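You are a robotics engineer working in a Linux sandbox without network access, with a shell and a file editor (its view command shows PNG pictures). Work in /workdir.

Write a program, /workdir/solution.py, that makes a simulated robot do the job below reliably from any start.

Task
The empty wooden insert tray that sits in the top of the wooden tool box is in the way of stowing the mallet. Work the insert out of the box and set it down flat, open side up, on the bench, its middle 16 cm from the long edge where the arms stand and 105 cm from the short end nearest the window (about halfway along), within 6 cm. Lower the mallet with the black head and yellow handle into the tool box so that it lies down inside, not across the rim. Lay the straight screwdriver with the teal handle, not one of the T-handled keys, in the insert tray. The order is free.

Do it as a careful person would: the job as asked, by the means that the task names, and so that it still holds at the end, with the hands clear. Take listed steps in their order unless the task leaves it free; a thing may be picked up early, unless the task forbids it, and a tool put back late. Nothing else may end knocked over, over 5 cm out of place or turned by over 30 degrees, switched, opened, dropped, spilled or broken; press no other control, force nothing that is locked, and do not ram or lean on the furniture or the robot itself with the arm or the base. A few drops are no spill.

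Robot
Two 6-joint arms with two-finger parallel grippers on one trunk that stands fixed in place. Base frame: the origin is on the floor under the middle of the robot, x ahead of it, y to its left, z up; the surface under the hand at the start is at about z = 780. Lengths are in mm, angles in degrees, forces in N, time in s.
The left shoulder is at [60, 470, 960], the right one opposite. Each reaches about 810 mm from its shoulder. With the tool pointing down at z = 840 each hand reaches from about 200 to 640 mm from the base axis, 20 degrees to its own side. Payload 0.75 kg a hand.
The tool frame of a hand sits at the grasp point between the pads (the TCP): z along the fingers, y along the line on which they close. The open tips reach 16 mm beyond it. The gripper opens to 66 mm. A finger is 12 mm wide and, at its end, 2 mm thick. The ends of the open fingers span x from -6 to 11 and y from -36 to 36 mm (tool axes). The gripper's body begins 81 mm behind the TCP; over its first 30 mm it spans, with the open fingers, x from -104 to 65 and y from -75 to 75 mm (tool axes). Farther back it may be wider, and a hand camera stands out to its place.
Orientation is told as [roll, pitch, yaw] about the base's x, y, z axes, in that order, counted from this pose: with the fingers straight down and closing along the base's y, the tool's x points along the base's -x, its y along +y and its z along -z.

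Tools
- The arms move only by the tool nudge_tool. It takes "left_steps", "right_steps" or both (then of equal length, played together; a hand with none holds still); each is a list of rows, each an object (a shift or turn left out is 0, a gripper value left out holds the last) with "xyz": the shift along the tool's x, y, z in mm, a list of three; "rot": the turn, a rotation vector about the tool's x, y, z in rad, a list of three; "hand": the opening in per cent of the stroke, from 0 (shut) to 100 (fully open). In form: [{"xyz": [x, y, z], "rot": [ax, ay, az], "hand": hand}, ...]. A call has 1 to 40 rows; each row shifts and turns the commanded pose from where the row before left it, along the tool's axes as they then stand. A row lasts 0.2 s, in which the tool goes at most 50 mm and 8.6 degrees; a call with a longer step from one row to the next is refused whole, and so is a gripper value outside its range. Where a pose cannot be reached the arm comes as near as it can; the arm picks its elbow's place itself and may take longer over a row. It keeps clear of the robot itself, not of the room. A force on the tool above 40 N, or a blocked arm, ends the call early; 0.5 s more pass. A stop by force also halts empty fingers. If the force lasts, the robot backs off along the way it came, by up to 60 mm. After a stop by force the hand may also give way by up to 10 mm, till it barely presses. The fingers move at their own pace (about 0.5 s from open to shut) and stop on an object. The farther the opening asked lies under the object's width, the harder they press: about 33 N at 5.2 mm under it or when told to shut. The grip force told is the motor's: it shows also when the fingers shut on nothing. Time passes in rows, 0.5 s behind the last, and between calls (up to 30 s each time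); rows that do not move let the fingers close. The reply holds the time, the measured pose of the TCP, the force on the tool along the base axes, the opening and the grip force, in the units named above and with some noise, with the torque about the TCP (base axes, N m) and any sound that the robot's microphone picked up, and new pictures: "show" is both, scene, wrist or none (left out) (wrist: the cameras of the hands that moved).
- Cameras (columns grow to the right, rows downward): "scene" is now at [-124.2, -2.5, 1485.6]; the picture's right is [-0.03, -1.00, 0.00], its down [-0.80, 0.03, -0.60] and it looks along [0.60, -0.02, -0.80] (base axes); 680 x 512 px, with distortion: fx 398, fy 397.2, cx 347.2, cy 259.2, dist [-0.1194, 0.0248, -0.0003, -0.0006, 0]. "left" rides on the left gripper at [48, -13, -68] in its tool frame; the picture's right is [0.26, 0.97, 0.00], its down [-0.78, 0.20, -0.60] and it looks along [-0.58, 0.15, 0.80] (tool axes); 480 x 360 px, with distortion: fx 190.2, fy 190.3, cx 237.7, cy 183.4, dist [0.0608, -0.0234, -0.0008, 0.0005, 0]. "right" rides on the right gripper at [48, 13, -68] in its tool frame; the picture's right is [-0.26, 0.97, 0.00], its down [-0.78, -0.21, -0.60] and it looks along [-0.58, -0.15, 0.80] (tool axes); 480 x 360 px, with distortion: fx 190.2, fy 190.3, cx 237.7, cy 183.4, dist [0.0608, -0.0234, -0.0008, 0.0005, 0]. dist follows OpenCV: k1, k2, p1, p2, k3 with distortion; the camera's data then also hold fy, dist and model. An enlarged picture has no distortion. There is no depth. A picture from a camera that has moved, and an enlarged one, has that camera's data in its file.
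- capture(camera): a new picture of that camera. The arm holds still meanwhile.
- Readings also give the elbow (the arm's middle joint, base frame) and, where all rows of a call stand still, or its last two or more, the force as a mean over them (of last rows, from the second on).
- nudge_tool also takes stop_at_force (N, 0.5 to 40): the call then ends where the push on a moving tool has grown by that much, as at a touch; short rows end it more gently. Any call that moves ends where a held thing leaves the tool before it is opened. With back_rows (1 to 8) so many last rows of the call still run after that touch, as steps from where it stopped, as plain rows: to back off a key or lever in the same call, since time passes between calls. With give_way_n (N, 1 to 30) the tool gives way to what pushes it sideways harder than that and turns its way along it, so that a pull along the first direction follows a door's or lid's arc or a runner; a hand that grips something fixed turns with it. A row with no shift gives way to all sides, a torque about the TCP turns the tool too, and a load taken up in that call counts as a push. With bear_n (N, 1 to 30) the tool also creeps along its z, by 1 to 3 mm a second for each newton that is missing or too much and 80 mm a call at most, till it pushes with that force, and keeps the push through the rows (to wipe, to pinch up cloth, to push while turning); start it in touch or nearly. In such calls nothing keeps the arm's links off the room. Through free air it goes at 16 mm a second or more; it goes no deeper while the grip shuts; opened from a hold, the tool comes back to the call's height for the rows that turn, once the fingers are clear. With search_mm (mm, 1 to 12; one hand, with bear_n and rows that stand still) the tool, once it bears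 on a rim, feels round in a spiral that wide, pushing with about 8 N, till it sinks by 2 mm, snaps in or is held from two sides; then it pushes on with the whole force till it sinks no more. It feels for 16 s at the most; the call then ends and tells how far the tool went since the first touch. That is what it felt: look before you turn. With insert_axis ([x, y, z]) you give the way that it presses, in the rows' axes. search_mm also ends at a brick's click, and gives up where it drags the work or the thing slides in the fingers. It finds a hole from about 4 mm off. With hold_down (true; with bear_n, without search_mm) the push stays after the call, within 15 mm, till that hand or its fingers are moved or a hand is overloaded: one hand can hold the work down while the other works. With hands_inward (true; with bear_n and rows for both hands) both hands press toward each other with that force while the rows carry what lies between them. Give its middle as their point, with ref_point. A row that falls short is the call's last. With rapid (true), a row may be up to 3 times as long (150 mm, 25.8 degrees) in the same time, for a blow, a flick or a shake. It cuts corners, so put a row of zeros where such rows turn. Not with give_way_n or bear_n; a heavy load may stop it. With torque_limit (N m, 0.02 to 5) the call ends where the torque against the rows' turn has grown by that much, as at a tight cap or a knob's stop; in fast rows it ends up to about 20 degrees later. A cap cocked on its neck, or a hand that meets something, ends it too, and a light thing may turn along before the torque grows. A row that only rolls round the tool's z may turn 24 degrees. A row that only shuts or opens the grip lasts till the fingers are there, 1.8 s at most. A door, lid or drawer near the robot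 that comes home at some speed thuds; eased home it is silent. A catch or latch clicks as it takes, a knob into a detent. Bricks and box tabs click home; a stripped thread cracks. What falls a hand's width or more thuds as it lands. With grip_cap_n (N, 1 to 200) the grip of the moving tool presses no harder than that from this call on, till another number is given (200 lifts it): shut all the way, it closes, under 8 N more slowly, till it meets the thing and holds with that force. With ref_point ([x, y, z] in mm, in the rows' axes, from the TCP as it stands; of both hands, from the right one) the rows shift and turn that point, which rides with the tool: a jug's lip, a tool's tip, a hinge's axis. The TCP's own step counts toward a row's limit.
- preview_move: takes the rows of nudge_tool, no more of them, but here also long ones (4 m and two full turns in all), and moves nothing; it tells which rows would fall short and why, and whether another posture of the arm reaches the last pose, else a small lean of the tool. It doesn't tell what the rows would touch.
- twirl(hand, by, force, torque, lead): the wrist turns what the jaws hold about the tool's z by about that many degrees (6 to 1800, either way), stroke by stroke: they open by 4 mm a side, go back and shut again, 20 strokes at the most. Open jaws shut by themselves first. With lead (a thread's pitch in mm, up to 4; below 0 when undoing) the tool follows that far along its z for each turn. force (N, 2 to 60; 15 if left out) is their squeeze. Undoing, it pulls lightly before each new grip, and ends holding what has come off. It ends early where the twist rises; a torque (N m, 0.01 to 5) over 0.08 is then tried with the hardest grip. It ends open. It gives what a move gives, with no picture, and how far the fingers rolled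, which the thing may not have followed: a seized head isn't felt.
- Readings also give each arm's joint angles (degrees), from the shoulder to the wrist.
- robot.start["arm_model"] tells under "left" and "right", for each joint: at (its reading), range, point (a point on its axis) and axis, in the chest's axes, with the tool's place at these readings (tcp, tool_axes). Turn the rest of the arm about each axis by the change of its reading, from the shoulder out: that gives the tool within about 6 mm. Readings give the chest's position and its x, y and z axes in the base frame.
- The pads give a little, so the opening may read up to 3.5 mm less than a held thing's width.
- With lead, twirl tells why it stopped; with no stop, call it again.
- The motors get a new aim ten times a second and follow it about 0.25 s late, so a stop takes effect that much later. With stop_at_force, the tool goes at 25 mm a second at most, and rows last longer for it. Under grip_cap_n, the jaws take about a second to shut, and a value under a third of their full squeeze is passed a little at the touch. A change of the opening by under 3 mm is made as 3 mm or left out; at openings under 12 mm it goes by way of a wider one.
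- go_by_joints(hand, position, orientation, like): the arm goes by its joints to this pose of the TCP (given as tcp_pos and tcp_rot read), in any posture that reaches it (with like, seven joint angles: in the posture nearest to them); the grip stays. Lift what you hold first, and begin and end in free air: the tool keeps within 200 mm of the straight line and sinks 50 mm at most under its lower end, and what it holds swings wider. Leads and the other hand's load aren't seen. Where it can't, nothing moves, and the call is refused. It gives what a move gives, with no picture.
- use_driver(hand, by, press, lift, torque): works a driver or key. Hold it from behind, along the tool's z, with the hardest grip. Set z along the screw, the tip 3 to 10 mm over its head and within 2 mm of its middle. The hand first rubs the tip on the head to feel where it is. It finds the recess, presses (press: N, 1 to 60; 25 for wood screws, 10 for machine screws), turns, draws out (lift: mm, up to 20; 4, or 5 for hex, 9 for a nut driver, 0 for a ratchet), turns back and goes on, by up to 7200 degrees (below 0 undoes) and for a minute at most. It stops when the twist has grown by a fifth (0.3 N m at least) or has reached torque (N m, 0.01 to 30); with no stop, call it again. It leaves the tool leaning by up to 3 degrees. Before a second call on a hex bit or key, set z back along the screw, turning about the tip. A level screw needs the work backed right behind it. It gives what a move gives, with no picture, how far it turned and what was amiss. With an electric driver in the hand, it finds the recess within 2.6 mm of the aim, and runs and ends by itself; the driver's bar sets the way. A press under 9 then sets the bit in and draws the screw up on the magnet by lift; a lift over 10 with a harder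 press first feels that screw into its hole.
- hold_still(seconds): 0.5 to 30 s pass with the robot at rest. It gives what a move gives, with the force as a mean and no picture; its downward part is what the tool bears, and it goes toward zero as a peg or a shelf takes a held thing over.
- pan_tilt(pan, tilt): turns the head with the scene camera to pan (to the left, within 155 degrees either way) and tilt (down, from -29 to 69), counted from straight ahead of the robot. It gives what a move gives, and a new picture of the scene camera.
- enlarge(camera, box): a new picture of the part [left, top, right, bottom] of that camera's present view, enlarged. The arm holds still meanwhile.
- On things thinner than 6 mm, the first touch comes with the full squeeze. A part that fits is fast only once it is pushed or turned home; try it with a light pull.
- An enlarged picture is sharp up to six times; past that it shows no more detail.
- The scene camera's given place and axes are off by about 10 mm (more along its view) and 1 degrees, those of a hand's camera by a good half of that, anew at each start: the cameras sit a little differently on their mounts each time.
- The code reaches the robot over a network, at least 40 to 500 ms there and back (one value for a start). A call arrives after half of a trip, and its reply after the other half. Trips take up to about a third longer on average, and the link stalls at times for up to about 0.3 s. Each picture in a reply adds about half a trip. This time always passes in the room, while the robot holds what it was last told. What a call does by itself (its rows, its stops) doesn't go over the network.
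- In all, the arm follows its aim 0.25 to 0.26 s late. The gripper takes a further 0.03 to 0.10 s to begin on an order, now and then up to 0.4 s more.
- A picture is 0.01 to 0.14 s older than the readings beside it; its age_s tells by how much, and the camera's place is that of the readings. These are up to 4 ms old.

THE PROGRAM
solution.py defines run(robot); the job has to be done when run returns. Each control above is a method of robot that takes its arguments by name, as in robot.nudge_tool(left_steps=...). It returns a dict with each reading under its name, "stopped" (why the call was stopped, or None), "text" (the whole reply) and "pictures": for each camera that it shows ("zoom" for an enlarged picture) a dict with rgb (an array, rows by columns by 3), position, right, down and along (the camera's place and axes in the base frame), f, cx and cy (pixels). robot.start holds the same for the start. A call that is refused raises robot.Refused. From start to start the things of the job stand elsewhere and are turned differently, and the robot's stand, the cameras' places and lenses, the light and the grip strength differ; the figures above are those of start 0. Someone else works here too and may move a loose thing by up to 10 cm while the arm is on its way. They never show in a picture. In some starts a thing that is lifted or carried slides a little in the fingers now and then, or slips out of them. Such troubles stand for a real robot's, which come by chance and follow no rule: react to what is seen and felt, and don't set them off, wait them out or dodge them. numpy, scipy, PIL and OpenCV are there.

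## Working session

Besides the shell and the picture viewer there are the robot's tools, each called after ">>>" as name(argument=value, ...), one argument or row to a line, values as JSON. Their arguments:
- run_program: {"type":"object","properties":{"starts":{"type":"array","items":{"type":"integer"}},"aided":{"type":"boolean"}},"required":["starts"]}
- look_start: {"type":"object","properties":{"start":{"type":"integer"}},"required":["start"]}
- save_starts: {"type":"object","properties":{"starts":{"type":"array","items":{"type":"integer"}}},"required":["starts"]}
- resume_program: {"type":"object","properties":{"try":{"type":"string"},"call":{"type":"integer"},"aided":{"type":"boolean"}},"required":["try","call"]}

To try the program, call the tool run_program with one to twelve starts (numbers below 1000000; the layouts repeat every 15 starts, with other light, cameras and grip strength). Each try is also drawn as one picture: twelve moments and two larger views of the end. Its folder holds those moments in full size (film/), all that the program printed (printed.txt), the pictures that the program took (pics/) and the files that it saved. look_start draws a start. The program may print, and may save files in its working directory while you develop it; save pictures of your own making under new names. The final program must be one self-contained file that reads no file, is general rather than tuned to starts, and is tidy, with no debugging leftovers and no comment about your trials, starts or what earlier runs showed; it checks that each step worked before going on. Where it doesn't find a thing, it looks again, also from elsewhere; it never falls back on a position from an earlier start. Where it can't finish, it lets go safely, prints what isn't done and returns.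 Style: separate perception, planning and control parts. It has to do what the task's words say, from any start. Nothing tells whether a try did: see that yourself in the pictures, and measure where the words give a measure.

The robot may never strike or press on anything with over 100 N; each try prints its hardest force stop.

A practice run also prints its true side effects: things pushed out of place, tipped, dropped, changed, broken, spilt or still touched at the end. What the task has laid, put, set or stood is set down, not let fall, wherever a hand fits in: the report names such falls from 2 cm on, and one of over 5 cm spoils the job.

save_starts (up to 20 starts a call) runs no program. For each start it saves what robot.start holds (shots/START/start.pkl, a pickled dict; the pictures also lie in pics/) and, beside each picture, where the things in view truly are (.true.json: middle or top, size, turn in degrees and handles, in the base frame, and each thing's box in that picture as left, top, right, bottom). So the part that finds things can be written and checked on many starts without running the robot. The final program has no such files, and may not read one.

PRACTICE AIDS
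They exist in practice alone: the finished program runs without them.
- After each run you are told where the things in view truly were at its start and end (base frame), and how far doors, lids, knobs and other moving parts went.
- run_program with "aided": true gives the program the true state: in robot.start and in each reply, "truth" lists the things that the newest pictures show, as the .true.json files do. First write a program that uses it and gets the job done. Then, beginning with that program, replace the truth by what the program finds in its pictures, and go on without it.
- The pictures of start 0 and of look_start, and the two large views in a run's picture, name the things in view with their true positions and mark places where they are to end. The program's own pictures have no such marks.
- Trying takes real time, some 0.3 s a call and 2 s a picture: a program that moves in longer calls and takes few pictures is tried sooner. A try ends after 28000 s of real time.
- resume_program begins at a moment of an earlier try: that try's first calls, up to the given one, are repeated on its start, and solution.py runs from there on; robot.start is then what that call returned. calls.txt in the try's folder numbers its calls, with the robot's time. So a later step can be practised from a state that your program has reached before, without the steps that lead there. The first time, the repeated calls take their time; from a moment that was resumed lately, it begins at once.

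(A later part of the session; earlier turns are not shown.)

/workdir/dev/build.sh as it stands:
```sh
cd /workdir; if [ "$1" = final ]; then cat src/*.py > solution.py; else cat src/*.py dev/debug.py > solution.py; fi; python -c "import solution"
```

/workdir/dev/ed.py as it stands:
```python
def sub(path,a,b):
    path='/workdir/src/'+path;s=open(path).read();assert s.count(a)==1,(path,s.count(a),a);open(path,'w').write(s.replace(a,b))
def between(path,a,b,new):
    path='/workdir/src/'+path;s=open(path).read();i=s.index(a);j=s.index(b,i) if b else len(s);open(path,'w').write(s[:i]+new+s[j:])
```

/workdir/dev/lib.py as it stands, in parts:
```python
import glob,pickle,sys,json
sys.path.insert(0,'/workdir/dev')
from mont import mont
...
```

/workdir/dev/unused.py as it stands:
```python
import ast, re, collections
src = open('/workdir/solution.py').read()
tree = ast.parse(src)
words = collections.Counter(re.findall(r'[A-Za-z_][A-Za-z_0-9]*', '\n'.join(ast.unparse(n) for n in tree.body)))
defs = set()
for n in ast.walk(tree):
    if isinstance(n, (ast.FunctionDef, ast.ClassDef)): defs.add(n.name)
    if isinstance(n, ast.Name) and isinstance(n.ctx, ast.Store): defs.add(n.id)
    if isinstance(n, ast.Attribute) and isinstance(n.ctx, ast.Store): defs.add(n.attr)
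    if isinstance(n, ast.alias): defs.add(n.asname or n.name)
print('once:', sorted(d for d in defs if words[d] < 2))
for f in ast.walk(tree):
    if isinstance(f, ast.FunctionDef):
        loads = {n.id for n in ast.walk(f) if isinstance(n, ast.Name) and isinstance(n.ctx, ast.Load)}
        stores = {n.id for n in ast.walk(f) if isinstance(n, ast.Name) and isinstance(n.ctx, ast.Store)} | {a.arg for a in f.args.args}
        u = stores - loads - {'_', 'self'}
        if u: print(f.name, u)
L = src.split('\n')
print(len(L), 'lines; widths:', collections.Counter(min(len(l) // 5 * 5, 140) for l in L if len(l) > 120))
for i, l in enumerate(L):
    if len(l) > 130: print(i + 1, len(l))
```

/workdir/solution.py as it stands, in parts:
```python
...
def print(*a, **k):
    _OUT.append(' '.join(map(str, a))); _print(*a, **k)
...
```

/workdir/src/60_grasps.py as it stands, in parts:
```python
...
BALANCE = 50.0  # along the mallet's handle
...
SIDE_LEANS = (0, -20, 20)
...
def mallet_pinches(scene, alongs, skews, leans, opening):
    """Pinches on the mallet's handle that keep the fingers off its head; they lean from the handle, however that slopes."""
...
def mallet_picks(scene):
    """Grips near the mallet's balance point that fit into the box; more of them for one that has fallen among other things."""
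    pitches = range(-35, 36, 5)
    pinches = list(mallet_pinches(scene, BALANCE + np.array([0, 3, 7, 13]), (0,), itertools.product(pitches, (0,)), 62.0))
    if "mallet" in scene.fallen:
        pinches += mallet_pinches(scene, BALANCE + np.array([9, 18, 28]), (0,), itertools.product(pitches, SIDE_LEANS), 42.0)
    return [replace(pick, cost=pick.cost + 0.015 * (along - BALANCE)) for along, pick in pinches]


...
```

```bash
cd /workdir && sed -n 335,420p src/80_job.py && python dev/brief.py 038_start1016 2>/dev/null | head -60
```

```text
                for name, done, fault in checks if not done or name in scene.fallen}

    def move_tray(self):
        """A tray that has fallen under the ledges cannot be lifted past them. A laden one is drawn rather than lifted."""
        scene = self.scene
        if scene.tray_at_box:
            if scene.poses["tray"].p[2] < BENCH_Z + LEDGE_TOP - 40:
                return False
            if scene.tray_seated and self.slide(SLIDE_TRAY):
                return True
        elif scene.contents("tray") and "tray" not in scene.fallen and self.slide(DRAW_TRAY_BACK):
            return True
        return self.transfer(PLACE_TRAY)

    def move_mallet(self):
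        """Where no grip serves well for both lifting and stowing, the mallet is first drawn nearer; sooner after a setback."""
        if "tray" not in self.scene.poses or self.scene.tray_at_box:
            return False
        head = self.scene.poses["mallet"].p
        on_bench = not self.scene.holds("box", head) and head[2] < BENCH_Z + 2 * HEAD_HALF
        if on_bench and np.linalg.norm(mallet_slide(self.scene)) > 25:
            if self.transfer(STOW_MALLET, FAIR_PRICE / (1 + self.setbacks["mallet"])) or self.slide(DRAW_MALLET):
                return True
        return self.transfer(STOW_MALLET)

    def move_screwdriver(self):
        """Where the screwdriver cannot be taken, the tray is drawn away from it, or it is drawn to a better spot."""
        if "tray" not in self.scene.poses or self.scene.poses["tray"].tilt > 5:
            return False
        if self.transfer(LAY_DRIVER):
            return True
        if self.scene.tray_at_box or self.scene.holds("tray", self.scene.poses["screwdriver"].p):
            return False
        if crowding(self.scene.poses["screwdriver"], placed(TRAY_BLOCKS, self.scene.poses["tray"])) > 15:
            if self.slide(DRAW_TRAY_ASIDE):
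                self.take_stock()
                return "screwdriver" not in self.scene.poses or self.move_screwdriver()
        return self.slide(DRAW_DRIVER)

    def attend_to(self, name):
        """Tries the next step for a thing; tells whether there was one to try."""
        if name not in self.scene.poses or self.setbacks[name] >= MAX_SETBACKS:
            return False
        try:
            return {"tray": self.move_tray, "mallet": self.move_mallet, "screwdriver": self.move_screwdriver}[name]()
        except Setback as setback:
            print(f"Trying again: {setback}.")
            self.setbacks[name] += 1
            return True

    def work(self):
        """Does the job step by step, looking anew after each; returns what is left undone."""
        doubted, doubts = (), 0
        for _ in range(MAX_ROUNDS):
            try:
                if self.scene.bench is None:
                    self.survey()
                self.take_stock(doubted)
                left = tuple(self.undone())
                doubted = () if any(self.attend_to(name) for name in left) else left
                doubts += bool(doubted)
                if not left or doubts > MAX_DOUBTS:
                    break
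            except Setback as setback:
                print(f"Trying again: {setback}.")
        with contextlib.suppress(Setback):
            self.park()
        if self.scene.bench is None:
            return ["the bench or the tool box was not found, so nothing was moved"]
        return list(self.undone().values())


def run(robot):
    left = Job(robot).work()
    print("Not done: " + "; ".join(left) + "." if left else "Done.")

038_start1016 no-scr VIEW no-scr VIEW 
  21 l tray_pull 0.88 t35 
  21 r tray_pull 0.65 t35 s s f5 w5.8 s f-0 
  46 l tray_pick 0.18 t10 f2 w5.5 h(1,0°) h(10,2°) s f-1 
  69 r mallet_pick 0.65 t10 
  69 r mallet_pull 0.01 t0 f0 w19.2 f2 
  87 r mallet_pick 0.76 t5 
  92 r mallet_pick 0.93 t15 f2 w19.2 h(64 0 -2;14°) s f13 
   !! Trying again: the mallet could not be carried to its place in this grip. 
  114 r mallet_pick 0.76 t15 
  114 r mallet_pull 0.07 t8 s f1 w19.2 f-1 
  134 r mallet_pick 0.55 t10 f2 w19.2 h(72 -0 -2;35°) f56 off20@153 
   !! Trying again: the mallet could not be carried to its place in this grip. 
  156 r mallet_pick 0.47 t10 f2 w19.2 h(62 -1 -8;1°) h(63 0 -5;19°) s f13 
   !! Trying again: the mallet could not be carried to its place in this grip. 
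  184 r mallet_pick 0.79 t5 s f2 w19.0 h(57 -1 -9;1°) h(59 -1 -10;2°) s f1 s s s f10 no-mal no-mal 
  224 l screwdriver_pick 0.55 t41 f-0 w16.1 h(17 2 12;1°) h(16 2 12;0°) s f1 no-scr no-mal no-mal
```

```bash
cd /workdir && python - <<'E'
import sys; sys.path.insert(0,'/workdir/dev')
from ed import *
sub('src/60_grasps.py','''    if "mallet" in scene.fallen:
        pinches += mallet_pinches(scene, BALANCE + np.array([9, 18, 28]), (0,), itertools.product(pitches, SIDE_LEANS), 42.0)
    return [replace(pick, cost=pick.cost + 0.015 * (along - BALANCE)) for along, pick in pinches]
''','''    if "mallet" in scene.fallen:
        pinches += mallet_pinches(scene, BALANCE + np.array([9, 18, 28]), (0,), itertools.product(pitches, SIDE_LEANS), 42.0)
    return [replace(pick, cost=pick.cost + 0.03 * (along - BALANCE)) for along, pick in pinches]
''')
E
sh dev/build.sh; sed -n 118,138p src/60_grasps.py; sed -n 205,300p src/80_job.py
```

```text
    for (x, y), quarter in itertools.product(offsets, range(4)):
        rest = Pose(goal + scene.bench.R @ (x, y, 0), turn(UP, yaw + 90 * quarter))
        cost = (np.hypot(x, y) / 60) ** 2 + 0.1 * abs(wrap(rest.yaw - scene.poses["tray"].yaw)) / 90
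        if "screwdriver" in scene.poses and not scene.lies_in("screwdriver", "tray"):
            cost += 0.01 * max(0.0, 60 - TRAY_BLOCKS[0].placed(rest).distance(scene.poses["screwdriver"].p))
        yield Place(rest.shifted(60 * UP), rest, cost)


def mallet_pinches(scene, alongs, skews, leans, opening):
    """Pinches on the mallet's handle that keep the fingers off its head; they lean from the handle, however that slopes."""
    mallet, flat, fingers = scene.poses["mallet"], lying_mallet(0, 0, 0), skin(finger_blocks(opening), 8)
    frame = mallet @ Pose(R=turn([1, 0, 0], -mallet_roll(mallet))) @ flat.inverse()
    for along, flip, skew, (pitch, roll) in itertools.product(alongs, (0, 180), skews, leans):
        tool = frame @ pinching(flat.apply((along, 0, 0)), flip + skew, pitch, roll, opening, BENCH_Z)
        x, y, z = mallet.local(tool.apply(fingers)).T
        gap = np.maximum(np.hypot(x, z) - HEAD_RADIUS, np.abs(y) - HEAD_HALF).min()
        if gap > 2:
            cost = 0.003 * abs(pitch) + 0.00008 * roll ** 2 + 0.008 * abs(skew) + 0.03 * max(0.0, 7 - gap)
            yield along, Pick(tool, tool.inverse() @ mallet, opening, 70.0, cost, firm=not aslant(mallet))


            raise Slipped(f"the {load.name} has slipped out")

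    def check_hold(self, arm, load):
        """Looks at how the hand holds its load and at where that is to go."""
        self.check_grip(arm, load)
        blocks = placed(SHAPES[load.name], arm.tool @ load.held)
        views = self.glance(arm, [block.grown(4) for block in blocks])
        self.check_grip(arm, load)
        if load.name == "tray":
            load.held = self.observer.held_tray(views, arm.tool, load.held)
            return
        if load.name == "screwdriver":
            self.observer.locate("tray", views, blocks)
        middle = (arm.tool @ load.held @ FINDERS[load.name].middle).p
        views[0] = self.enlarge(views[0], middle, ZOOM_RADII[load.name])
        load.held, tool = self.observer.held_tool(load.name, views, arm.tool, load.held)
        if load.name == "mallet":
            arm.model.correct(self.link.reply, tool)

    def release(self, arm, name, away):
        arm.set_jaws(GRIP_WIDTHS[name][1] + 16)
        arm.move([away])

    def set_down(self, arm, load, place):
        """Lowers a load from above its place and lets go if it has come to rest there; tells whether it has."""
        above, rest = place.above @ load.held.inverse(), place.rest @ load.held.inverse()
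        arm.move([above], within=4.0)
        close = rest.toward(above, 45.0 / rest.gap(above)[0])
        clear = close.gap(above)[0] < 30 or arm.feel(close) < 20
        if clear and close.gap(above)[0] > 30:
            arm.move([close], within=5.0)
        rests = clear and arm.feel(rest, 7.0) < MAY_REST_HIGH[load.name]
        self.check_grip(arm, load)
        if rests:
            self.scene.move(load.name, place.rest)
            self.scene.fallen.pop(load.name, None)
            self.release(arm, load.name, above)
        else:
            arm.move([above])
        return rests

    def loosened(self, load, taken):
        """Whether the mallet has swung or slid in the fingers so far that it is better taken anew."""
        distance, angle = load.held.inverse().gap(taken.inverse())
        return load.name == "mallet" and self.setbacks["mallet"] < 2 and (distance > 14 or angle > 14)

    def deliver(self, arm, errand, load, way):
        """Lifts a load along the way, carries it over one of its places and sets it down there."""
        taken, lifted = load.held, False
        for _ in range(6):
            try:
                if not lifted:
                    arm.move(way, within=14.0)
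                self.check_hold(arm, load)
                if not lifted and self.loosened(load, taken):
                    break
                lifted = True
                place, _ = self.planners[arm.side].best_place(errand, load.held, arm.tool, per_mm=0.001)
                if place is None:
                    break
                above = place.above @ load.held.inverse()
                distance, angle = arm.tool.gap(above)
                if distance > 25 or angle > 12:
                    self.travel(arm, above, load, within=14.0)
                elif self.set_down(arm, load, place):
                    return
            except Slipped:
                raise
            except Setback as setback:
                self.check_grip(arm, load)
                print(f"Going on with the {load.name}: {setback}.")
        raise Setback(f"the {load.name} could not be carried to its place in this grip")

    def put_back(self, arm, load, lifted):
        """Frees a hand that could not deliver its load: sets that down under where it was lifted to, or else where it is."""
        with contextlib.suppress(Setback):
            if self.grips(arm, load.name) and arm.tool.gap(lifted)[0] > 25:
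                self.travel(arm, lifted, load, within=8.0)
        if self.grips(arm, load.name):
            arm.feel(arm.tool.shifted((BENCH_Z + 10 - arm.tool.p[2]) * UP))
        self.scene.fallen[load.name] = arm.tool @ load.held
        self.forget(load.name)
        rise = BENCH_Z + BOX_HEIGHT + 50 - arm.tool.p[2] if self.scene.holds("box", arm.tool.p, 40) else 60.0
        self.release(arm, load.name, arm.tool.shifted(max(rise, 0) * UP))

    def transfer(self, errand, most=np.inf):
        """Takes a thing to one of its places; tells whether there was a plan for that."""
        choice = self.choose(errand, most)
        if choice is None:
            return False
        arm = choice[0]
        pick = self.approach(arm, errand, choice[1], most + 0.15)
        way = [motion @ pick.tool for motion in errand.motions(self.scene)]
        load = self.grasp(arm, errand.name, pick)
        try:
            self.deliver(arm, errand, load, way)Traceback (most recent call last):
  File "<stdin>", line 3, in <module>
  File "/workdir/dev/ed.py", line 2, in sub
    path='/workdir/src/'+path;s=open(path).read();assert s.count(a)==1,(path,s.count(a),a);open(path,'w').write(s.replace(a,b))
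                                ~~~~^^^^^^
FileNotFoundError: [Errno 2] No such file or directory: '/workdir/src/src/60_grasps.py'
```

```bash
cd /workdir && python - <<'E'
import sys; sys.path.insert(0,'/workdir/dev')
from ed import *
sub('60_grasps.py','''cost=pick.cost + 0.015 * (along - BALANCE))''','''cost=pick.cost + 0.03 * (along - BALANCE))''')
E
sh dev/build.sh; grep -n "0.03 \* (along" solution.py
```

```text
1681:    return [replace(pick, cost=pick.cost + 0.03 * (along - BALANCE)) for along, pick in pinches]
```

>>> run_program(
  starts=[1016,1009,312,311,326,1006],
)

```text
start 1016: the program ran to its end; ended at 634 s after 260 calls; force stops 0; side effects: none; picture: runs/039_start1016/film.png
truly, at the start (base frame, mm): tool tray middle [440.0, 119.0, 942.0], turned -90.0 degrees; stone workbench top [900.0, 390.0, 780.0], turned -90.0 degrees; rubber mallet middle [607.0, -351.0, 809.0], turned -176.0 degrees; wooden tool box middle [447.0, 30.0, 869.0], turned -90.0 degrees; teal screwdriver middle [657.0, 307.0, 789.0], turned 106.0 degrees; tool tray top [440.0, 119.0, 934.0], turned -90.0 degrees; adjustable spanner middle [359.0, -35.0, 798.0], turned -89.0 degrees; 13 mm spanner middle [494.0, 84.0, 794.0], turned -78.0 degrees; long red screwdriver middle [535.0, -28.0, 800.0], turned -91.0 degrees
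truly, at the end (base frame, mm): tool tray middle [452.0, 382.0, 794.0], turned -89.0 degrees; stone workbench top [900.0, 390.0, 780.0], turned -90.0 degrees; rubber mallet middle [437.0, 28.0, 826.0], turned -91.0 degrees; wooden tool box middle [447.0, 30.0, 869.0], turned -90.0 degrees; teal screwdriver middle [454.0, 385.0, 795.0], turned 136.0 degrees; tool tray top [452.0, 382.0, 786.0], turned -89.0 degrees
truly, parts that move: clutch drum turns from 0 (shut) to 360 (open) degrees: 0 at the start, 0 to 0 on the way, 0 at the end; clutch rotor turns from 0 (shut) to 360 (open) degrees: 0 at the start, 0 to 0 on the way, 0 at the end; clutch rotor turns from 0 (shut) to 360 (open) degrees: -0 at the start, -0 to -0 on the way, -0 at the end; primer bulb slides from 0 (shut) to 6 (open) mm: -0 at the start, -0 to -0 on the way, -0 at the end; choke lever turns from 0 (shut) to 60 (open) degrees: 0 at the start, 0 to 0 on the way, 0 at the end; clutch rotor turns from 0 (shut) to 360 (open) degrees: 0 at the start, 0 to 0 on the way, 0 at the end
Trying again: the tray has slipped out.
Trying again: the tray has slipped out.
Trying again: the mallet could not be carried to its place in this grip.
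Trying again: the mallet could not be carried to its place in this grip.
Done.

start 1009: the program ran to its end; ended at 299 s after 153 calls; force stops 0; side effects: none; picture: runs/039_start1009/film.png
truly, at the start (base frame, mm): tool tray middle [440.0, 119.0, 942.0], turned -90.0 degrees; stone workbench top [900.0, 390.0, 780.0], turned -90.0 degrees; rubber mallet middle [675.0, -311.0, 809.0], turned 168.0 degrees; wooden tool box middle [447.0, 30.0, 869.0], turned -90.0 degrees; teal screwdriver middle [652.0, 361.0, 789.0], turned 90.0 degrees; tool tray top [440.0, 119.0, 934.0], turned -90.0 degrees; adjustable spanner middle [359.0, -35.0, 798.0], turned -89.0 degrees; long red screwdriver middle [535.0, -28.0, 800.0], turned -91.0 degrees; 13 mm spanner middle [494.0, 84.0, 794.0], turned -78.0 degrees
truly, at the end (base frame, mm): tool tray middle [444.0, 378.0, 794.0], turned -90.0 degrees; stone workbench top [900.0, 390.0, 780.0], turned -90.0 degrees; rubber mallet middle [442.0, 30.0, 826.0], turned -87.0 degrees; wooden tool box middle [447.0, 30.0, 869.0], turned -90.0 degrees; teal screwdriver middle [445.0, 377.0, 795.0], turned 45.0 degrees; tool tray top [444.0, 378.0, 786.0], turned -90.0 degrees
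truly, parts that move: clutch drum turns from 0 (shut) to 360 (open) degrees: 0 at the start, 0 to 0 on the way, 0 at the end; clutch rotor turns from 0 (shut) to 360 (open) degrees: 0 at the start, 0 to 0 on the way, -0 at the end; primer bulb slides from 0 (shut) to 6 (open) mm: -0 at the start, -0 to -0 on the way, -0 at the end; choke lever turns from 0 (shut) to 60 (open) degrees: 0 at the start, 0 to 0 on the way, 0 at the end; clutch rotor turns from 0 (shut) to 360 (open) degrees: -0 at the start, -0 to -0 on the way, -0 at the end; clutch rotor turns from 0 (shut) to 360 (open) degrees: 0 at the start, 0 to 0 on the way, 0 at the end
Done.

start 312: the program ran to its end; ended at 280 s after 140 calls; force stops 0; side effects: none; picture: runs/039_start312/film.png
truly, at the start (base frame, mm): tool tray middle [328.0, 42.0, 942.0], turned -92.0 degrees; stone workbench top [800.0, 290.0, 780.0], turned -90.0 degrees; rubber mallet middle [680.0, -351.0, 809.0], turned 178.0 degrees; wooden tool box middle [332.0, -47.0, 869.0], turned -92.0 degrees; teal screwdriver middle [586.0, 202.0, 789.0], turned -127.0 degrees; tool tray top [328.0, 42.0, 934.0], turned -92.0 degrees; adjustable spanner middle [242.0, -109.0, 798.0], turned -91.0 degrees; long T-handle hex key middle [311.0, 24.0, 795.0], turned -98.0 degrees; 13 mm spanner middle [381.0, 5.0, 794.0], turned -80.0 degrees; long red screwdriver middle [417.0, -108.0, 800.0], turned -93.0 degrees
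truly, at the end (base frame, mm): tool tray middle [341.0, 292.0, 794.0], turned -90.0 degrees; stone workbench top [800.0, 290.0, 780.0], turned -90.0 degrees; rubber mallet middle [326.0, -41.0, 826.0], turned -93.0 degrees; wooden tool box middle [332.0, -47.0, 869.0], turned -92.0 degrees; teal screwdriver middle [337.0, 293.0, 795.0], turned -137.0 degrees; tool tray top [341.0, 292.0, 786.0], turned -90.0 degrees; primer bulb middle [395.0, 738.0, 873.0], slid to -0.0 (shut 0.0, open 6.0); clutch rotor middle [425.0, 675.0, 840.0], turned to -0.0 degrees (shut 0.0, open 360.0); stripped engine middle [451.0, 697.0, 844.0], turned -90.0 degrees; choke lever middle [437.0, 771.0, 893.0], turned to 0.0 degrees (shut 0.0, open 60.0); spark plug middle [508.0, -608.0, 791.0], turned -78.0 degrees; short T-spanner middle [544.0, 510.0, 786.0], turned 18.0 degrees
truly, parts that move: clutch rotor turns from 0 (shut) to 360 (open) degrees: -0 at the start, -0 to -0 on the way, -0 at the end; primer bulb slides from 0 (shut) to 6 (open) mm: -0 at the start, -0 to -0 on the way, -0 at the end; choke lever turns from 0 (shut) to 60 (open) degrees: 0 at the start, 0 to 0 on the way, 0 at the end; clutch drum turns from 0 (shut) to 360 (open) degrees: 0 at the start, 0 to 0 on the way, 0 at the end
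Done.

start 311: the program ran to its end; ended at 333 s after 146 calls; force stops 0; side effects: none; picture: runs/039_start311/film.png
truly, at the start (base frame, mm): tool tray middle [440.0, 119.0, 942.0], turned -90.0 degrees; stone workbench top [900.0, 390.0, 780.0], turned -90.0 degrees; rubber mallet middle [607.0, -351.0, 809.0], turned -176.0 degrees; wooden tool box middle [447.0, 30.0, 869.0], turned -90.0 degrees; teal screwdriver middle [657.0, 307.0, 789.0], turned 105.0 degrees; tool tray top [440.0, 119.0, 934.0], turned -90.0 degrees; adjustable spanner middle [359.0, -35.0, 798.0], turned -89.0 degrees; 13 mm spanner middle [494.0, 84.0, 794.0], turned -78.0 degrees; long red screwdriver middle [535.0, -28.0, 800.0], turned -91.0 degrees
truly, at the end (base frame, mm): tool tray middle [447.0, 379.0, 794.0], turned -90.0 degrees; stone workbench top [900.0, 390.0, 780.0], turned -90.0 degrees; rubber mallet middle [440.0, 31.0, 826.0], turned -89.0 degrees; wooden tool box middle [447.0, 30.0, 869.0], turned -90.0 degrees; teal screwdriver middle [450.0, 381.0, 795.0], turned 137.0 degrees; tool tray top [447.0, 379.0, 786.0], turned -90.0 degrees
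truly, parts that move: clutch drum turns from 0 (shut) to 360 (open) degrees: 0 at the start, 0 to 0 on the way, 0 at the end; clutch rotor turns from 0 (shut) to 360 (open) degrees: 0 at the start, 0 to 0 on the way, 0 at the end; clutch rotor turns from 0 (shut) to 360 (open) degrees: -0 at the start, -0 to -0 on the way, -0 at the end; primer bulb slides from 0 (shut) to 6 (open) mm: -0 at the start, -0 to -0 on the way, -0 at the end; choke lever turns from 0 (shut) to 60 (open) degrees: 0 at the start, 0 to 0 on the way, 0 at the end; clutch rotor turns from 0 (shut) to 360 (open) degrees: 0 at the start, 0 to 0 on the way, 0 at the end
Done.

start 326: the program ran to its end; ended at 316 s after 154 calls; force stops 0; side effects: none; picture: runs/039_start326/film.png
truly, at the start (base frame, mm): tool tray middle [440.0, 119.0, 942.0], turned -90.0 degrees; stone workbench top [900.0, 390.0, 780.0], turned -90.0 degrees; rubber mallet middle [607.0, -351.0, 809.0], turned -176.0 degrees; wooden tool box middle [447.0, 30.0, 869.0], turned -90.0 degrees; teal screwdriver middle [657.0, 307.0, 789.0], turned 105.0 degrees; tool tray top [440.0, 119.0, 934.0], turned -90.0 degrees; adjustable spanner middle [359.0, -35.0, 798.0], turned -89.0 degrees; long T-handle hex key middle [424.0, 100.0, 795.0], turned -96.0 degrees; 13 mm spanner middle [494.0, 84.0, 794.0], turned -78.0 degrees
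truly, at the end (base frame, mm): tool tray middle [448.0, 387.0, 794.0], turned -90.0 degrees; stone workbench top [900.0, 390.0, 780.0], turned -90.0 degrees; rubber mallet middle [440.0, 21.0, 828.0], turned -92.0 degrees; wooden tool box middle [447.0, 30.0, 869.0], turned -90.0 degrees; teal screwdriver middle [457.0, 388.0, 795.0], turned 46.0 degrees; tool tray top [448.0, 387.0, 786.0], turned -90.0 degrees
truly, parts that move: clutch drum turns from 0 (shut) to 360 (open) degrees: 0 at the start, 0 to 0 on the way, 0 at the end; clutch rotor turns from 0 (shut) to 360 (open) degrees: -0 at the start, -0 to -0 on the way, -0 at the end; primer bulb slides from 0 (shut) to 6 (open) mm: -0 at the start, -0 to -0 on the way, -0 at the end; choke lever turns from 0 (shut) to 60 (open) degrees: 0 at the start, 0 to 0 on the way, 0 at the end; clutch rotor turns from 0 (shut) to 360 (open) degrees: 0 at the start, 0 to 0 on the way, 0 at the end; clutch rotor turns from 0 (shut) to 360 (open) degrees: -0 at the start, -0 to -0 on the way, -0 at the end
Done.

start 1006: the program ran to its end; ended at 303 s after 148 calls; force stops 0; side effects: none; picture: runs/039_start1006/film.png
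truly, at the start (base frame, mm): tool tray middle [390.0, 69.0, 942.0], turned -90.0 degrees; stone workbench top [850.0, 340.0, 780.0], turned -90.0 degrees; rubber mallet middle [711.0, -275.0, 809.0], turned -140.0 degrees; wooden tool box middle [397.0, -20.0, 869.0], turned -90.0 degrees; teal screwdriver middle [588.0, 289.0, 789.0], turned 91.0 degrees; tool tray top [390.0, 69.0, 934.0], turned -90.0 degrees; adjustable spanner middle [309.0, -85.0, 798.0], turned -89.0 degrees; long T-handle hex key middle [374.0, 50.0, 795.0], turned -96.0 degrees; 13 mm spanner middle [444.0, 34.0, 794.0], turned -78.0 degrees; long red screwdriver middle [485.0, -78.0, 800.0], turned -91.0 degrees
truly, at the end (base frame, mm): tool tray middle [389.0, 326.0, 794.0], turned -90.0 degrees; stone workbench top [850.0, 340.0, 780.0], turned -90.0 degrees; rubber mallet middle [393.0, -18.0, 826.0], turned -89.0 degrees; wooden tool box middle [397.0, -20.0, 869.0], turned -90.0 degrees; teal screwdriver middle [388.0, 321.0, 795.0], turned 45.0 degrees; tool tray top [389.0, 326.0, 786.0], turned -90.0 degrees; clutch rotor middle [475.0, 725.0, 840.0], turned to -0.0 degrees (shut 0.0, open 360.0); primer bulb middle [445.0, 788.0, 873.0], slid to -0.0 (shut 0.0, open 6.0); stripped engine middle [501.0, 747.0, 844.0], turned -90.0 degrees; choke lever middle [487.0, 821.0, 893.0], turned to 0.0 degrees (shut 0.0, open 60.0); spark plug middle [558.0, -558.0, 791.0], turned -78.0 degrees
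truly, parts that move: clutch rotor turns from 0 (shut) to 360 (open) degrees: -0 at the start, -0 to -0 on the way, -0 at the end; primer bulb slides from 0 (shut) to 6 (open) mm: -0 at the start, -0 to -0 on the way, -0 at the end; choke lever turns from 0 (shut) to 60 (open) degrees: 0 at the start, 0 to 0 on the way, 0 at the end; clutch drum turns from 0 (shut) to 360 (open) degrees: 0 at the start, 0 to 0 on the way, 0 at the end; clutch rotor turns from 0 (shut) to 360 (open) degrees: -0 at the start, -0 to -0 on the way, -0 at the end; clutch rotor turns from 0 (shut) to 360 (open) degrees: 0 at the start, 0 to 0 on the way, 0 at the end
Done.
```

```bash
cd /workdir && python dev/brief.py 039_ 2>/dev/null | cut -c1-170
```

```text
039_start1006 
  15 r tray_pull 0.12 t30 f1 w5.8 f1 
  33 l tray_pick 0.21 t10 f2 w5.8 h(2,1°) h(9,2°) f-5 
  59 r mallet_pick 0.98 t10 
  59 r mallet_pull 0.19 t24 f-0 w19.4 f-1 
  78 r mallet_pick 0.07 t0 
  81 r mallet_pick 0.24 t0 f0 w18.7 h(52 -0 -7;1°) h(53 0 -8;2°) s f1 s f4 
  115 l screwdriver_pick 0.12 t20 s f4 w15.8 h(13 -0 8;0°) h(13 0 7;0°) h(12 0 7;0°) s f3
039_start1009 
  15 l tray_pull 0.93 t35 
  15 r tray_pull 0.70 t35 s f4 w5.7 f1 
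  35 l tray_pick 0.23 t15 f3 w5.7 h(2,1°) h(7,2°) f-2 
  61 r mallet_pick 0.90 t15 
  61 r mallet_pull 0.04 t11 f1 w19.5 f1 
  81 r mallet_pick 0.48 t5 f1 w19.0 h(58 -1 -10;2°) h(59 -1 -10;1°) s f-0 s s f7 no-mal no-mal no-mal 
  119 l screwdriver_pick 0.41 t22 s f2 w15.9 h(11 2 13;0°) h(11 2 12;0°) s f-0 no-mal no-mal no-mal
039_start1016 no-scr no-scr VIEW 
  19 l tray_pull 0.91 t35 
  19 r tray_pull 0.65 t35 s f6 w5.8 f0 
  39 l tray_pick 0.23 t15 f2 w5.5 h(1,1°) !left 
   !! Trying again: the tray has slipped out. 
  58 l tray_pick 0.00 t0 f2 w5.5 h(7,1°) !left 
   !! Trying again: the tray has slipped out. 
  78 l tray_pick 0.00 t0 
  81 l tray_pick 0.16 t0 f2 w5.5 h(1,0°) h(9,0°) f-2 
  104 r mallet_pick 0.70 t10 
  104 r mallet_pull 0.01 t0 f-0 w19.0 f1 
  122 r mallet_pick 0.65 t10 f1 w19.2 h(64 -1 -8;1°) h(77 -1 1;34°) s f21 
   !! Trying again: the mallet could not be carried to its place in this grip. 
  150 r mallet_pick 0.50 t10 s f2 w19.2 h(62 -1 -8;1°) h(64 0 -6;22°) h(64 0 -6;1°) s f17 
   !! Trying again: the mallet could not be carried to its place in this grip. 
  182 r mallet_pick 0.65 t10 f2 w19.2 h(62 -1 -8;1°) h(59 0 -6;15°) h(59 0 -5;1°) s s s s f1 s s s f7 no-mal no-mal 
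  231 l screwdriver_pick 0.55 t40 f-2 w16.3 h(14 -0 11;1°) h(15 -0 11;0°) s f2 no-mal no-mal no-mal
039_start311 no-scr no-scr VIEW 
  19 l tray_pull 0.89 t35 
  19 r tray_pull 0.67 t35 s f5 w5.6 f2 
  40 l tray_pick 0.16 t15 f2 w5.6 h(3,1°) h(7,2°) s f-1 
  63 r mallet_pick 0.64 t10 
  63 r mallet_pull 0.01 t0 f-1 w18.8 s f2 
  83 r mallet_pick 0.69 t5 f1 w19.0 h(57 -0 -6;1°) h(57 0 -6;2°) s s f-2 s f6 no-malH 
  119 l screwdriver_pick 0.61 t40 f-0 w16.2 h(14 -0 10;1°) h(14 -0 10;1°) s f2
039_start312 
  15 r tray_pull 0.06 t15 f0 w5.7 f0 
  33 l tray_pick 0.23 t0 f2 w5.7 h(4,3°) h(11,3°) s f-2 
  58 r mallet_pick 0.58 t10 
  58 r mallet_pull 0.03 t8 s f2 w18.9 f-3 
  80 r mallet_pick 0.03 t5 
  83 r mallet_pick 0.19 t10 f2 w18.9 h(51 -0 -8;1°) h(51 -1 -10;2°) f1 s f3 
  114 l screwdriver_pick 0.21 t22 f1 w16.1 h(7 -3 7;12°) h(7 -3 6;0°) s f-1
039_start326 no-scr no-scr no-scr no-scr VIEW 
  21 l tray_pull 0.90 t35 
  21 r tray_pull 0.66 t35 s f3 w5.5 f1 
  38 l tray_pick 0.39 t15 f2 w5.5 h(2,1°) h(5,2°) s f1 
  61 r mallet_pick 0.76 t10 
  61 r mallet_pull 0.01 t0 f-0 w18.7 f1 
  78 r mallet_pick 0.67 t10 f2 w19.1 h(64 1 -6;1°) h(65 1 -6;16°) h(65 0 -6;1°) s s s s f-0 s s s f11 no-mal no-mal 
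  126 l screwdriver_pick 0.69 t41 f0 w16.0 h(16 2 12;0°) h(18 3 13;1°) s f1 no-mal no-mal no-mal
```

```bash
cd /workdir && python - <<'E'
import sys; sys.path.insert(0,'/workdir/dev')
from ed import *
sub('60_grasps.py','''cost=pick.cost + 0.03 * (along - BALANCE))''','''cost=pick.cost + 0.0035 * (along - BALANCE) ** 2)''')
E
sh dev/build.sh; grep -n "0.0035 \* (along" solution.py; python -c "print([(s,s%15) for s in (1016,326,2006,2021,2014,2022)])"
```

```text
1681:    return [replace(pick, cost=pick.cost + 0.0035 * (along - BALANCE) ** 2) for along, pick in pinches]
[(1016, 11), (326, 11), (2006, 11), (2021, 11), (2014, 4), (2022, 12)]
```

>>> run_program(
  starts=[1016,326,2006,2021,2014],
)

```text
start 1016: the program ran to its end; ended at 389 s after 171 calls; force stops 0; side effects: none; picture: runs/040_start1016/film.png
truly, at the start (base frame, mm): tool tray middle [440.0, 119.0, 942.0], turned -90.0 degrees; stone workbench top [900.0, 390.0, 780.0], turned -90.0 degrees; rubber mallet middle [607.0, -351.0, 809.0], turned -176.0 degrees; wooden tool box middle [447.0, 30.0, 869.0], turned -90.0 degrees; teal screwdriver middle [657.0, 307.0, 789.0], turned 106.0 degrees; tool tray top [440.0, 119.0, 934.0], turned -90.0 degrees; adjustable spanner middle [359.0, -35.0, 798.0], turned -89.0 degrees; 13 mm spanner middle [494.0, 84.0, 794.0], turned -78.0 degrees; long red screwdriver middle [535.0, -28.0, 800.0], turned -91.0 degrees
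truly, at the end (base frame, mm): tool tray middle [454.0, 384.0, 794.0], turned -90.0 degrees; stone workbench top [900.0, 390.0, 780.0], turned -90.0 degrees; rubber mallet middle [437.0, 29.0, 826.0], turned -87.0 degrees; wooden tool box middle [447.0, 30.0, 869.0], turned -90.0 degrees; teal screwdriver middle [455.0, 392.0, 795.0], turned 135.0 degrees; tool tray top [454.0, 384.0, 786.0], turned -90.0 degrees
truly, parts that move: clutch drum turns from 0 (shut) to 360 (open) degrees: 0 at the start, 0 to 0 on the way, 0 at the end; clutch rotor turns from 0 (shut) to 360 (open) degrees: 0 at the start, 0 to 0 on the way, -0 at the end; clutch rotor turns from 0 (shut) to 360 (open) degrees: -0 at the start, -0 to -0 on the way, -0 at the end; primer bulb slides from 0 (shut) to 6 (open) mm: -0 at the start, -0 to -0 on the way, -0 at the end; choke lever turns from 0 (shut) to 60 (open) degrees: 0 at the start, 0 to 0 on the way, 0 at the end; clutch rotor turns from 0 (shut) to 360 (open) degrees: 0 at the start, 0 to 0 on the way, 0 at the end
Trying again: the tray has slipped out.
Done.

start 326: the program ran to its end; ended at 334 s after 161 calls; force stops 0; side effects: none; picture: runs/040_start326/film.png
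truly, at the start (base frame, mm): tool tray middle [440.0, 119.0, 942.0], turned -90.0 degrees; stone workbench top [900.0, 390.0, 780.0], turned -90.0 degrees; rubber mallet middle [607.0, -351.0, 809.0], turned -176.0 degrees; wooden tool box middle [447.0, 30.0, 869.0], turned -90.0 degrees; teal screwdriver middle [657.0, 307.0, 789.0], turned 105.0 degrees; tool tray top [440.0, 119.0, 934.0], turned -90.0 degrees; adjustable spanner middle [359.0, -35.0, 798.0], turned -89.0 degrees; long T-handle hex key middle [424.0, 100.0, 795.0], turned -96.0 degrees; 13 mm spanner middle [494.0, 84.0, 794.0], turned -78.0 degrees
truly, at the end (base frame, mm): tool tray middle [449.0, 382.0, 794.0], turned -90.0 degrees; stone workbench top [900.0, 390.0, 780.0], turned -90.0 degrees; rubber mallet middle [440.0, 31.0, 826.0], turned -89.0 degrees; wooden tool box middle [447.0, 30.0, 869.0], turned -90.0 degrees; teal screwdriver middle [456.0, 382.0, 795.0], turned 45.0 degrees; tool tray top [449.0, 382.0, 786.0], turned -90.0 degrees
truly, parts that move: clutch drum turns from 0 (shut) to 360 (open) degrees: 0 at the start, 0 to 0 on the way, 0 at the end; clutch rotor turns from 0 (shut) to 360 (open) degrees: -0 at the start, -0 to -0 on the way, -0 at the end; primer bulb slides from 0 (shut) to 6 (open) mm: -0 at the start, -0 to -0 on the way, -0 at the end; choke lever turns from 0 (shut) to 60 (open) degrees: 0 at the start, 0 to 0 on the way, 0 at the end; clutch rotor turns from 0 (shut) to 360 (open) degrees: 0 at the start, 0 to 0 on the way, 0 at the end; clutch rotor turns from 0 (shut) to 360 (open) degrees: -0 at the start, -0 to -0 on the way, -0 at the end
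Done.

start 2006: the program ran to its end; ended at 453 s after 201 calls; force stops 0; side effects: none; picture: runs/040_start2006/film.png
truly, at the start (base frame, mm): tool tray middle [440.0, 119.0, 942.0], turned -90.0 degrees; stone workbench top [900.0, 390.0, 780.0], turned -90.0 degrees; rubber mallet middle [607.0, -351.0, 809.0], turned -176.0 degrees; wooden tool box middle [447.0, 30.0, 869.0], turned -90.0 degrees; teal screwdriver middle [657.0, 307.0, 789.0], turned 106.0 degrees; tool tray top [440.0, 119.0, 934.0], turned -90.0 degrees; adjustable spanner middle [359.0, -35.0, 798.0], turned -89.0 degrees; 13 mm spanner middle [494.0, 84.0, 794.0], turned -78.0 degrees; long red screwdriver middle [535.0, -28.0, 800.0], turned -91.0 degrees
truly, at the end (base frame, mm): tool tray middle [445.0, 378.0, 794.0], turned -90.0 degrees; stone workbench top [900.0, 390.0, 780.0], turned -90.0 degrees; rubber mallet middle [438.0, 29.0, 826.0], turned -88.0 degrees; wooden tool box middle [447.0, 30.0, 869.0], turned -90.0 degrees; teal screwdriver middle [449.0, 381.0, 795.0], turned 137.0 degrees; tool tray top [445.0, 378.0, 786.0], turned -90.0 degrees
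truly, parts that move: clutch drum turns from 0 (shut) to 360 (open) degrees: 0 at the start, 0 to 0 on the way, 0 at the end; clutch rotor turns from 0 (shut) to 360 (open) degrees: 0 at the start, 0 to 0 on the way, -0 at the end; clutch rotor turns from 0 (shut) to 360 (open) degrees: -0 at the start, -0 to -0 on the way, -0 at the end; primer bulb slides from 0 (shut) to 6 (open) mm: -0 at the start, -0 to -0 on the way, -0 at the end; clutch rotor turns from 0 (shut) to 360 (open) degrees: 0 at the start, 0 to 0 on the way, 0 at the end
Trying again: the tray has slipped out.
Trying again: the tray has slipped out.
Trying again: the screwdriver is not where it was.
Done.

start 2021: the program ran to its end; ended at 320 s after 155 calls; force stops 0; side effects: none; picture: runs/040_start2021/film.png
truly, at the start (base frame, mm): tool tray middle [440.0, 119.0, 942.0], turned -90.0 degrees; stone workbench top [900.0, 390.0, 780.0], turned -90.0 degrees; rubber mallet middle [607.0, -351.0, 809.0], turned -176.0 degrees; wooden tool box middle [447.0, 30.0, 869.0], turned -90.0 degrees; teal screwdriver middle [657.0, 307.0, 789.0], turned 106.0 degrees; tool tray top [440.0, 119.0, 934.0], turned -90.0 degrees; adjustable spanner middle [359.0, -35.0, 798.0], turned -89.0 degrees; 13 mm spanner middle [494.0, 84.0, 794.0], turned -78.0 degrees; long red screwdriver middle [535.0, -28.0, 800.0], turned -91.0 degrees
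truly, at the end (base frame, mm): tool tray middle [452.0, 384.0, 794.0], turned -89.0 degrees; stone workbench top [900.0, 390.0, 780.0], turned -90.0 degrees; rubber mallet middle [442.0, 37.0, 826.0], turned -88.0 degrees; wooden tool box middle [447.0, 30.0, 869.0], turned -90.0 degrees; teal screwdriver middle [458.0, 385.0, 795.0], turned 136.0 degrees; tool tray top [452.0, 384.0, 786.0], turned -89.0 degrees
truly, parts that move: clutch drum turns from 0 (shut) to 360 (open) degrees: 0 at the start, 0 to 0 on the way, 0 at the end; clutch rotor turns from 0 (shut) to 360 (open) degrees: 0 at the start, 0 to 0 on the way, 0 at the end; clutch rotor turns from 0 (shut) to 360 (open) degrees: -0 at the start, -0 to -0 on the way, -0 at the end; primer bulb slides from 0 (shut) to 6 (open) mm: -0 at the start, -0 to -0 on the way, -0 at the end; choke lever turns from 0 (shut) to 60 (open) degrees: 0 at the start, 0 to 0 on the way, 0 at the end; clutch rotor turns from 0 (shut) to 360 (open) degrees: 0 at the start, 0 to 0 on the way, 0 at the end
Done.

start 2014: the program ran to its end; ended at 291 s after 150 calls; force stops 0; side effects: none; picture: runs/040_start2014/film.png
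truly, at the start (base frame, mm): tool tray middle [440.0, 119.0, 942.0], turned -90.0 degrees; stone workbench top [900.0, 390.0, 780.0], turned -90.0 degrees; rubber mallet middle [675.0, -311.0, 809.0], turned 168.0 degrees; wooden tool box middle [447.0, 30.0, 869.0], turned -90.0 degrees; teal screwdriver middle [652.0, 361.0, 789.0], turned 90.0 degrees; tool tray top [440.0, 119.0, 934.0], turned -90.0 degrees; adjustable spanner middle [359.0, -35.0, 798.0], turned -89.0 degrees; long T-handle hex key middle [424.0, 100.0, 795.0], turned -96.0 degrees; 13 mm spanner middle [494.0, 84.0, 794.0], turned -78.0 degrees; long red screwdriver middle [535.0, -28.0, 800.0], turned -91.0 degrees
truly, at the end (base frame, mm): tool tray middle [451.0, 388.0, 794.0], turned -90.0 degrees; stone workbench top [900.0, 390.0, 780.0], turned -90.0 degrees; rubber mallet middle [436.0, 45.0, 826.0], turned -91.0 degrees; wooden tool box middle [447.0, 30.0, 869.0], turned -90.0 degrees; teal screwdriver middle [450.0, 388.0, 795.0], turned 136.0 degrees; tool tray top [451.0, 388.0, 786.0], turned -90.0 degrees
truly, parts that move: clutch rotor turns from 0 (shut) to 360 (open) degrees: -0 at the start, -0 to -0 on the way, -0 at the end; clutch drum turns from 0 (shut) to 360 (open) degrees: 0 at the start, 0 to 0 on the way, 0 at the end; clutch rotor turns from 0 (shut) to 360 (open) degrees: -0 at the start, -0 to -0 on the way, -0 at the end; primer bulb slides from 0 (shut) to 6 (open) mm: -0 at the start, -0 to -0 on the way, -0 at the end; choke lever turns from 0 (shut) to 60 (open) degrees: 0 at the start, 0 to 0 on the way, 0 at the end; clutch rotor turns from 0 (shut) to 360 (open) degrees: 0 at the start, 0 to 0 on the way, 0 at the end
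Done.
```

```bash
cd /workdir && python dev/brief.py 040_ 2>/dev/null | cut -c1-170 | grep -v "tray_pull\|screwdriver_pick"
```

```text
040_start1016 no-scr VIEW no-scr VIEW 
  41 l tray_pick 0.20 t10 f2 w5.5 h(2,1°) h(9,2°) !left s f18 
   !! Trying again: the tray has slipped out. 
  67 l tray_pick 0.00 t0 f2 w5.5 h(1,0°) s f-1 
  87 r mallet_pick 0.62 t10 
  87 r mallet_pull 0.01 t0 f-0 w19.0 s f-3 
  107 r mallet_pick 0.54 t10 f2 w19.2 h(64 -1 -8;2°) h(63 -0 -5;1°) s s f1 s f8 no-malH 
040_start2006 no-scr no-scr VIEW 
  43 l tray_pick 0.24 t15 f2 w5.5 h(0,1°) h(6,3°) !left f18 
   !! Trying again: the tray has slipped out. 
  70 l tray_pick 0.00 t0 f2 w5.5 !left 
   !! Trying again: the tray has slipped out. 
  87 l tray_pick 0.00 t0 
  90 l tray_pick 0.16 t0 f2 w5.5 h(4,2°) h(2,0°) s f-2 
  113 r mallet_pick 0.58 t10 
  113 r mallet_pull 0.01 t0 f-0 w18.8 f1 
  130 r mallet_pick 0.59 t10 f2 w19.3 h(64 -0 -5;2°) h(66 0 -6;1°) s f-0 s f8 no-malH 
   !! Trying again: the screwdriver is not where it was. no-scr no-scr VIEW 
040_start2014 
  33 l tray_pick 0.18 t15 f2 w5.7 h(1,1°) h(8,1°) s f2 
  57 r mallet_pick 0.66 t10 
  57 r mallet_pull 0.03 t16 
  60 r mallet_pull 0.13 t8 f0 w19.7 f-1 
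  79 r mallet_pick 0.44 t0 f0 w20.5 h(55 -1 -9;2°) h(56 -2 -10;2°) s f0 s s f4 no-mal 
040_start2021 no-scr no-scr VIEW 
  40 l tray_pick 0.06 t15 f1 w5.6 h(2,1°) h(10,2°) s f0 
  63 r mallet_pick 0.48 t10 
  63 r mallet_pull 0.01 t0 
  66 r mallet_pull 0.16 t0 f3 w18.9 f-0 
  83 r mallet_pick 0.56 t0 f2 w18.9 h(61 0 -10;7°) h(61 -0 -12;2°) s s s f-0 s s f5 no-mal 
040_start326 no-scr no-scr no-scr no-scr VIEW no-scr VIEW 
  44 l tray_pick 0.15 t15 f2 w5.5 h(4,1°) h(5,3°) s f0 
  67 r mallet_pick 0.70 t10 
  67 r mallet_pull 0.01 t0 f0 w18.7 s f-1 
  87 r mallet_pick 0.60 t10 f1 w19.1 h(61 0 -6;1°) h(62 1 -5;9°) s s s s f0 s s f8 no-mal 
```

```bash
cd /workdir && cp -r src backup/src_040 && sh dev/build.sh final && python dev/unused.py; wc -l solution.py; grep -n "open(\|pickle\|import " solution.py; grep -n -i "start [0-9]\|trial\|debug\|dbg\|earlier run" solution.py; sed -n 1,40p solution.py
```

```text
once: ['__matmul__']
2484 lines; widths: Counter({125: 31, 120: 19})
2483 solution.py
7:import contextlib
8:import copy
9:import itertools
10:from collections.abc import Callable
11:from dataclasses import dataclass, replace
12:from functools import cached_property
14:import cv2
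15:import numpy as np
16:from scipy.sparse.csgraph import dijkstra
17:from scipy.spatial.transform import Rotation
840:        trial = leans + np.outer(rng.normal(0, step, count), np.eye(3)[index % 2])
841:        heights = let_down(trial)[0]
842:        leans, lowest = np.where((heights < lowest)[:, None], trial, leans), np.minimum(heights, lowest)
1203:        trials = []
1206:            trials.append((self.calibrate_head(reply, (15, 15, 2)), self.head_error, self.scene.poses))
1207:        score, self.head_error, self.scene.poses = max(trials, key=lambda trial: trial[0])
"""Clears the insert tray out of the tool box, stows the mallet in the box and lays the screwdriver in the tray.

The file goes from models of the things and the robot over perception, planning and control to the job itself.
Lengths are in mm and angles in degrees; poses are in the base frame unless told otherwise.
"""

import contextlib
import copy
import itertools
from collections.abc import Callable
from dataclasses import dataclass, replace
from functools import cached_property

import cv2
import numpy as np
from scipy.sparse.csgraph import dijkstra
from scipy.spatial.transform import Rotation


# ----------------------------------------------------------------------------
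# Geometry
# ----------------------------------------------------------------------------

UP = np.array([0.0, 0.0, 1.0])
TOOL_DOWN = np.diag([-1.0, 1.0, -1.0])


def unit(v):
    v = np.asarray(v, float)
    return v / np.linalg.norm(v, axis=-1, keepdims=True)


def turn(axis, degrees):
    """Rotation matrix about an axis."""
    return Rotation.from_rotvec(unit(axis) * np.radians(degrees)).as_matrix()


def heading(v):
    """Direction of a vector seen from above, in degrees."""
    return float(np.degrees(np.arctan2(v[1], v[0])))
```

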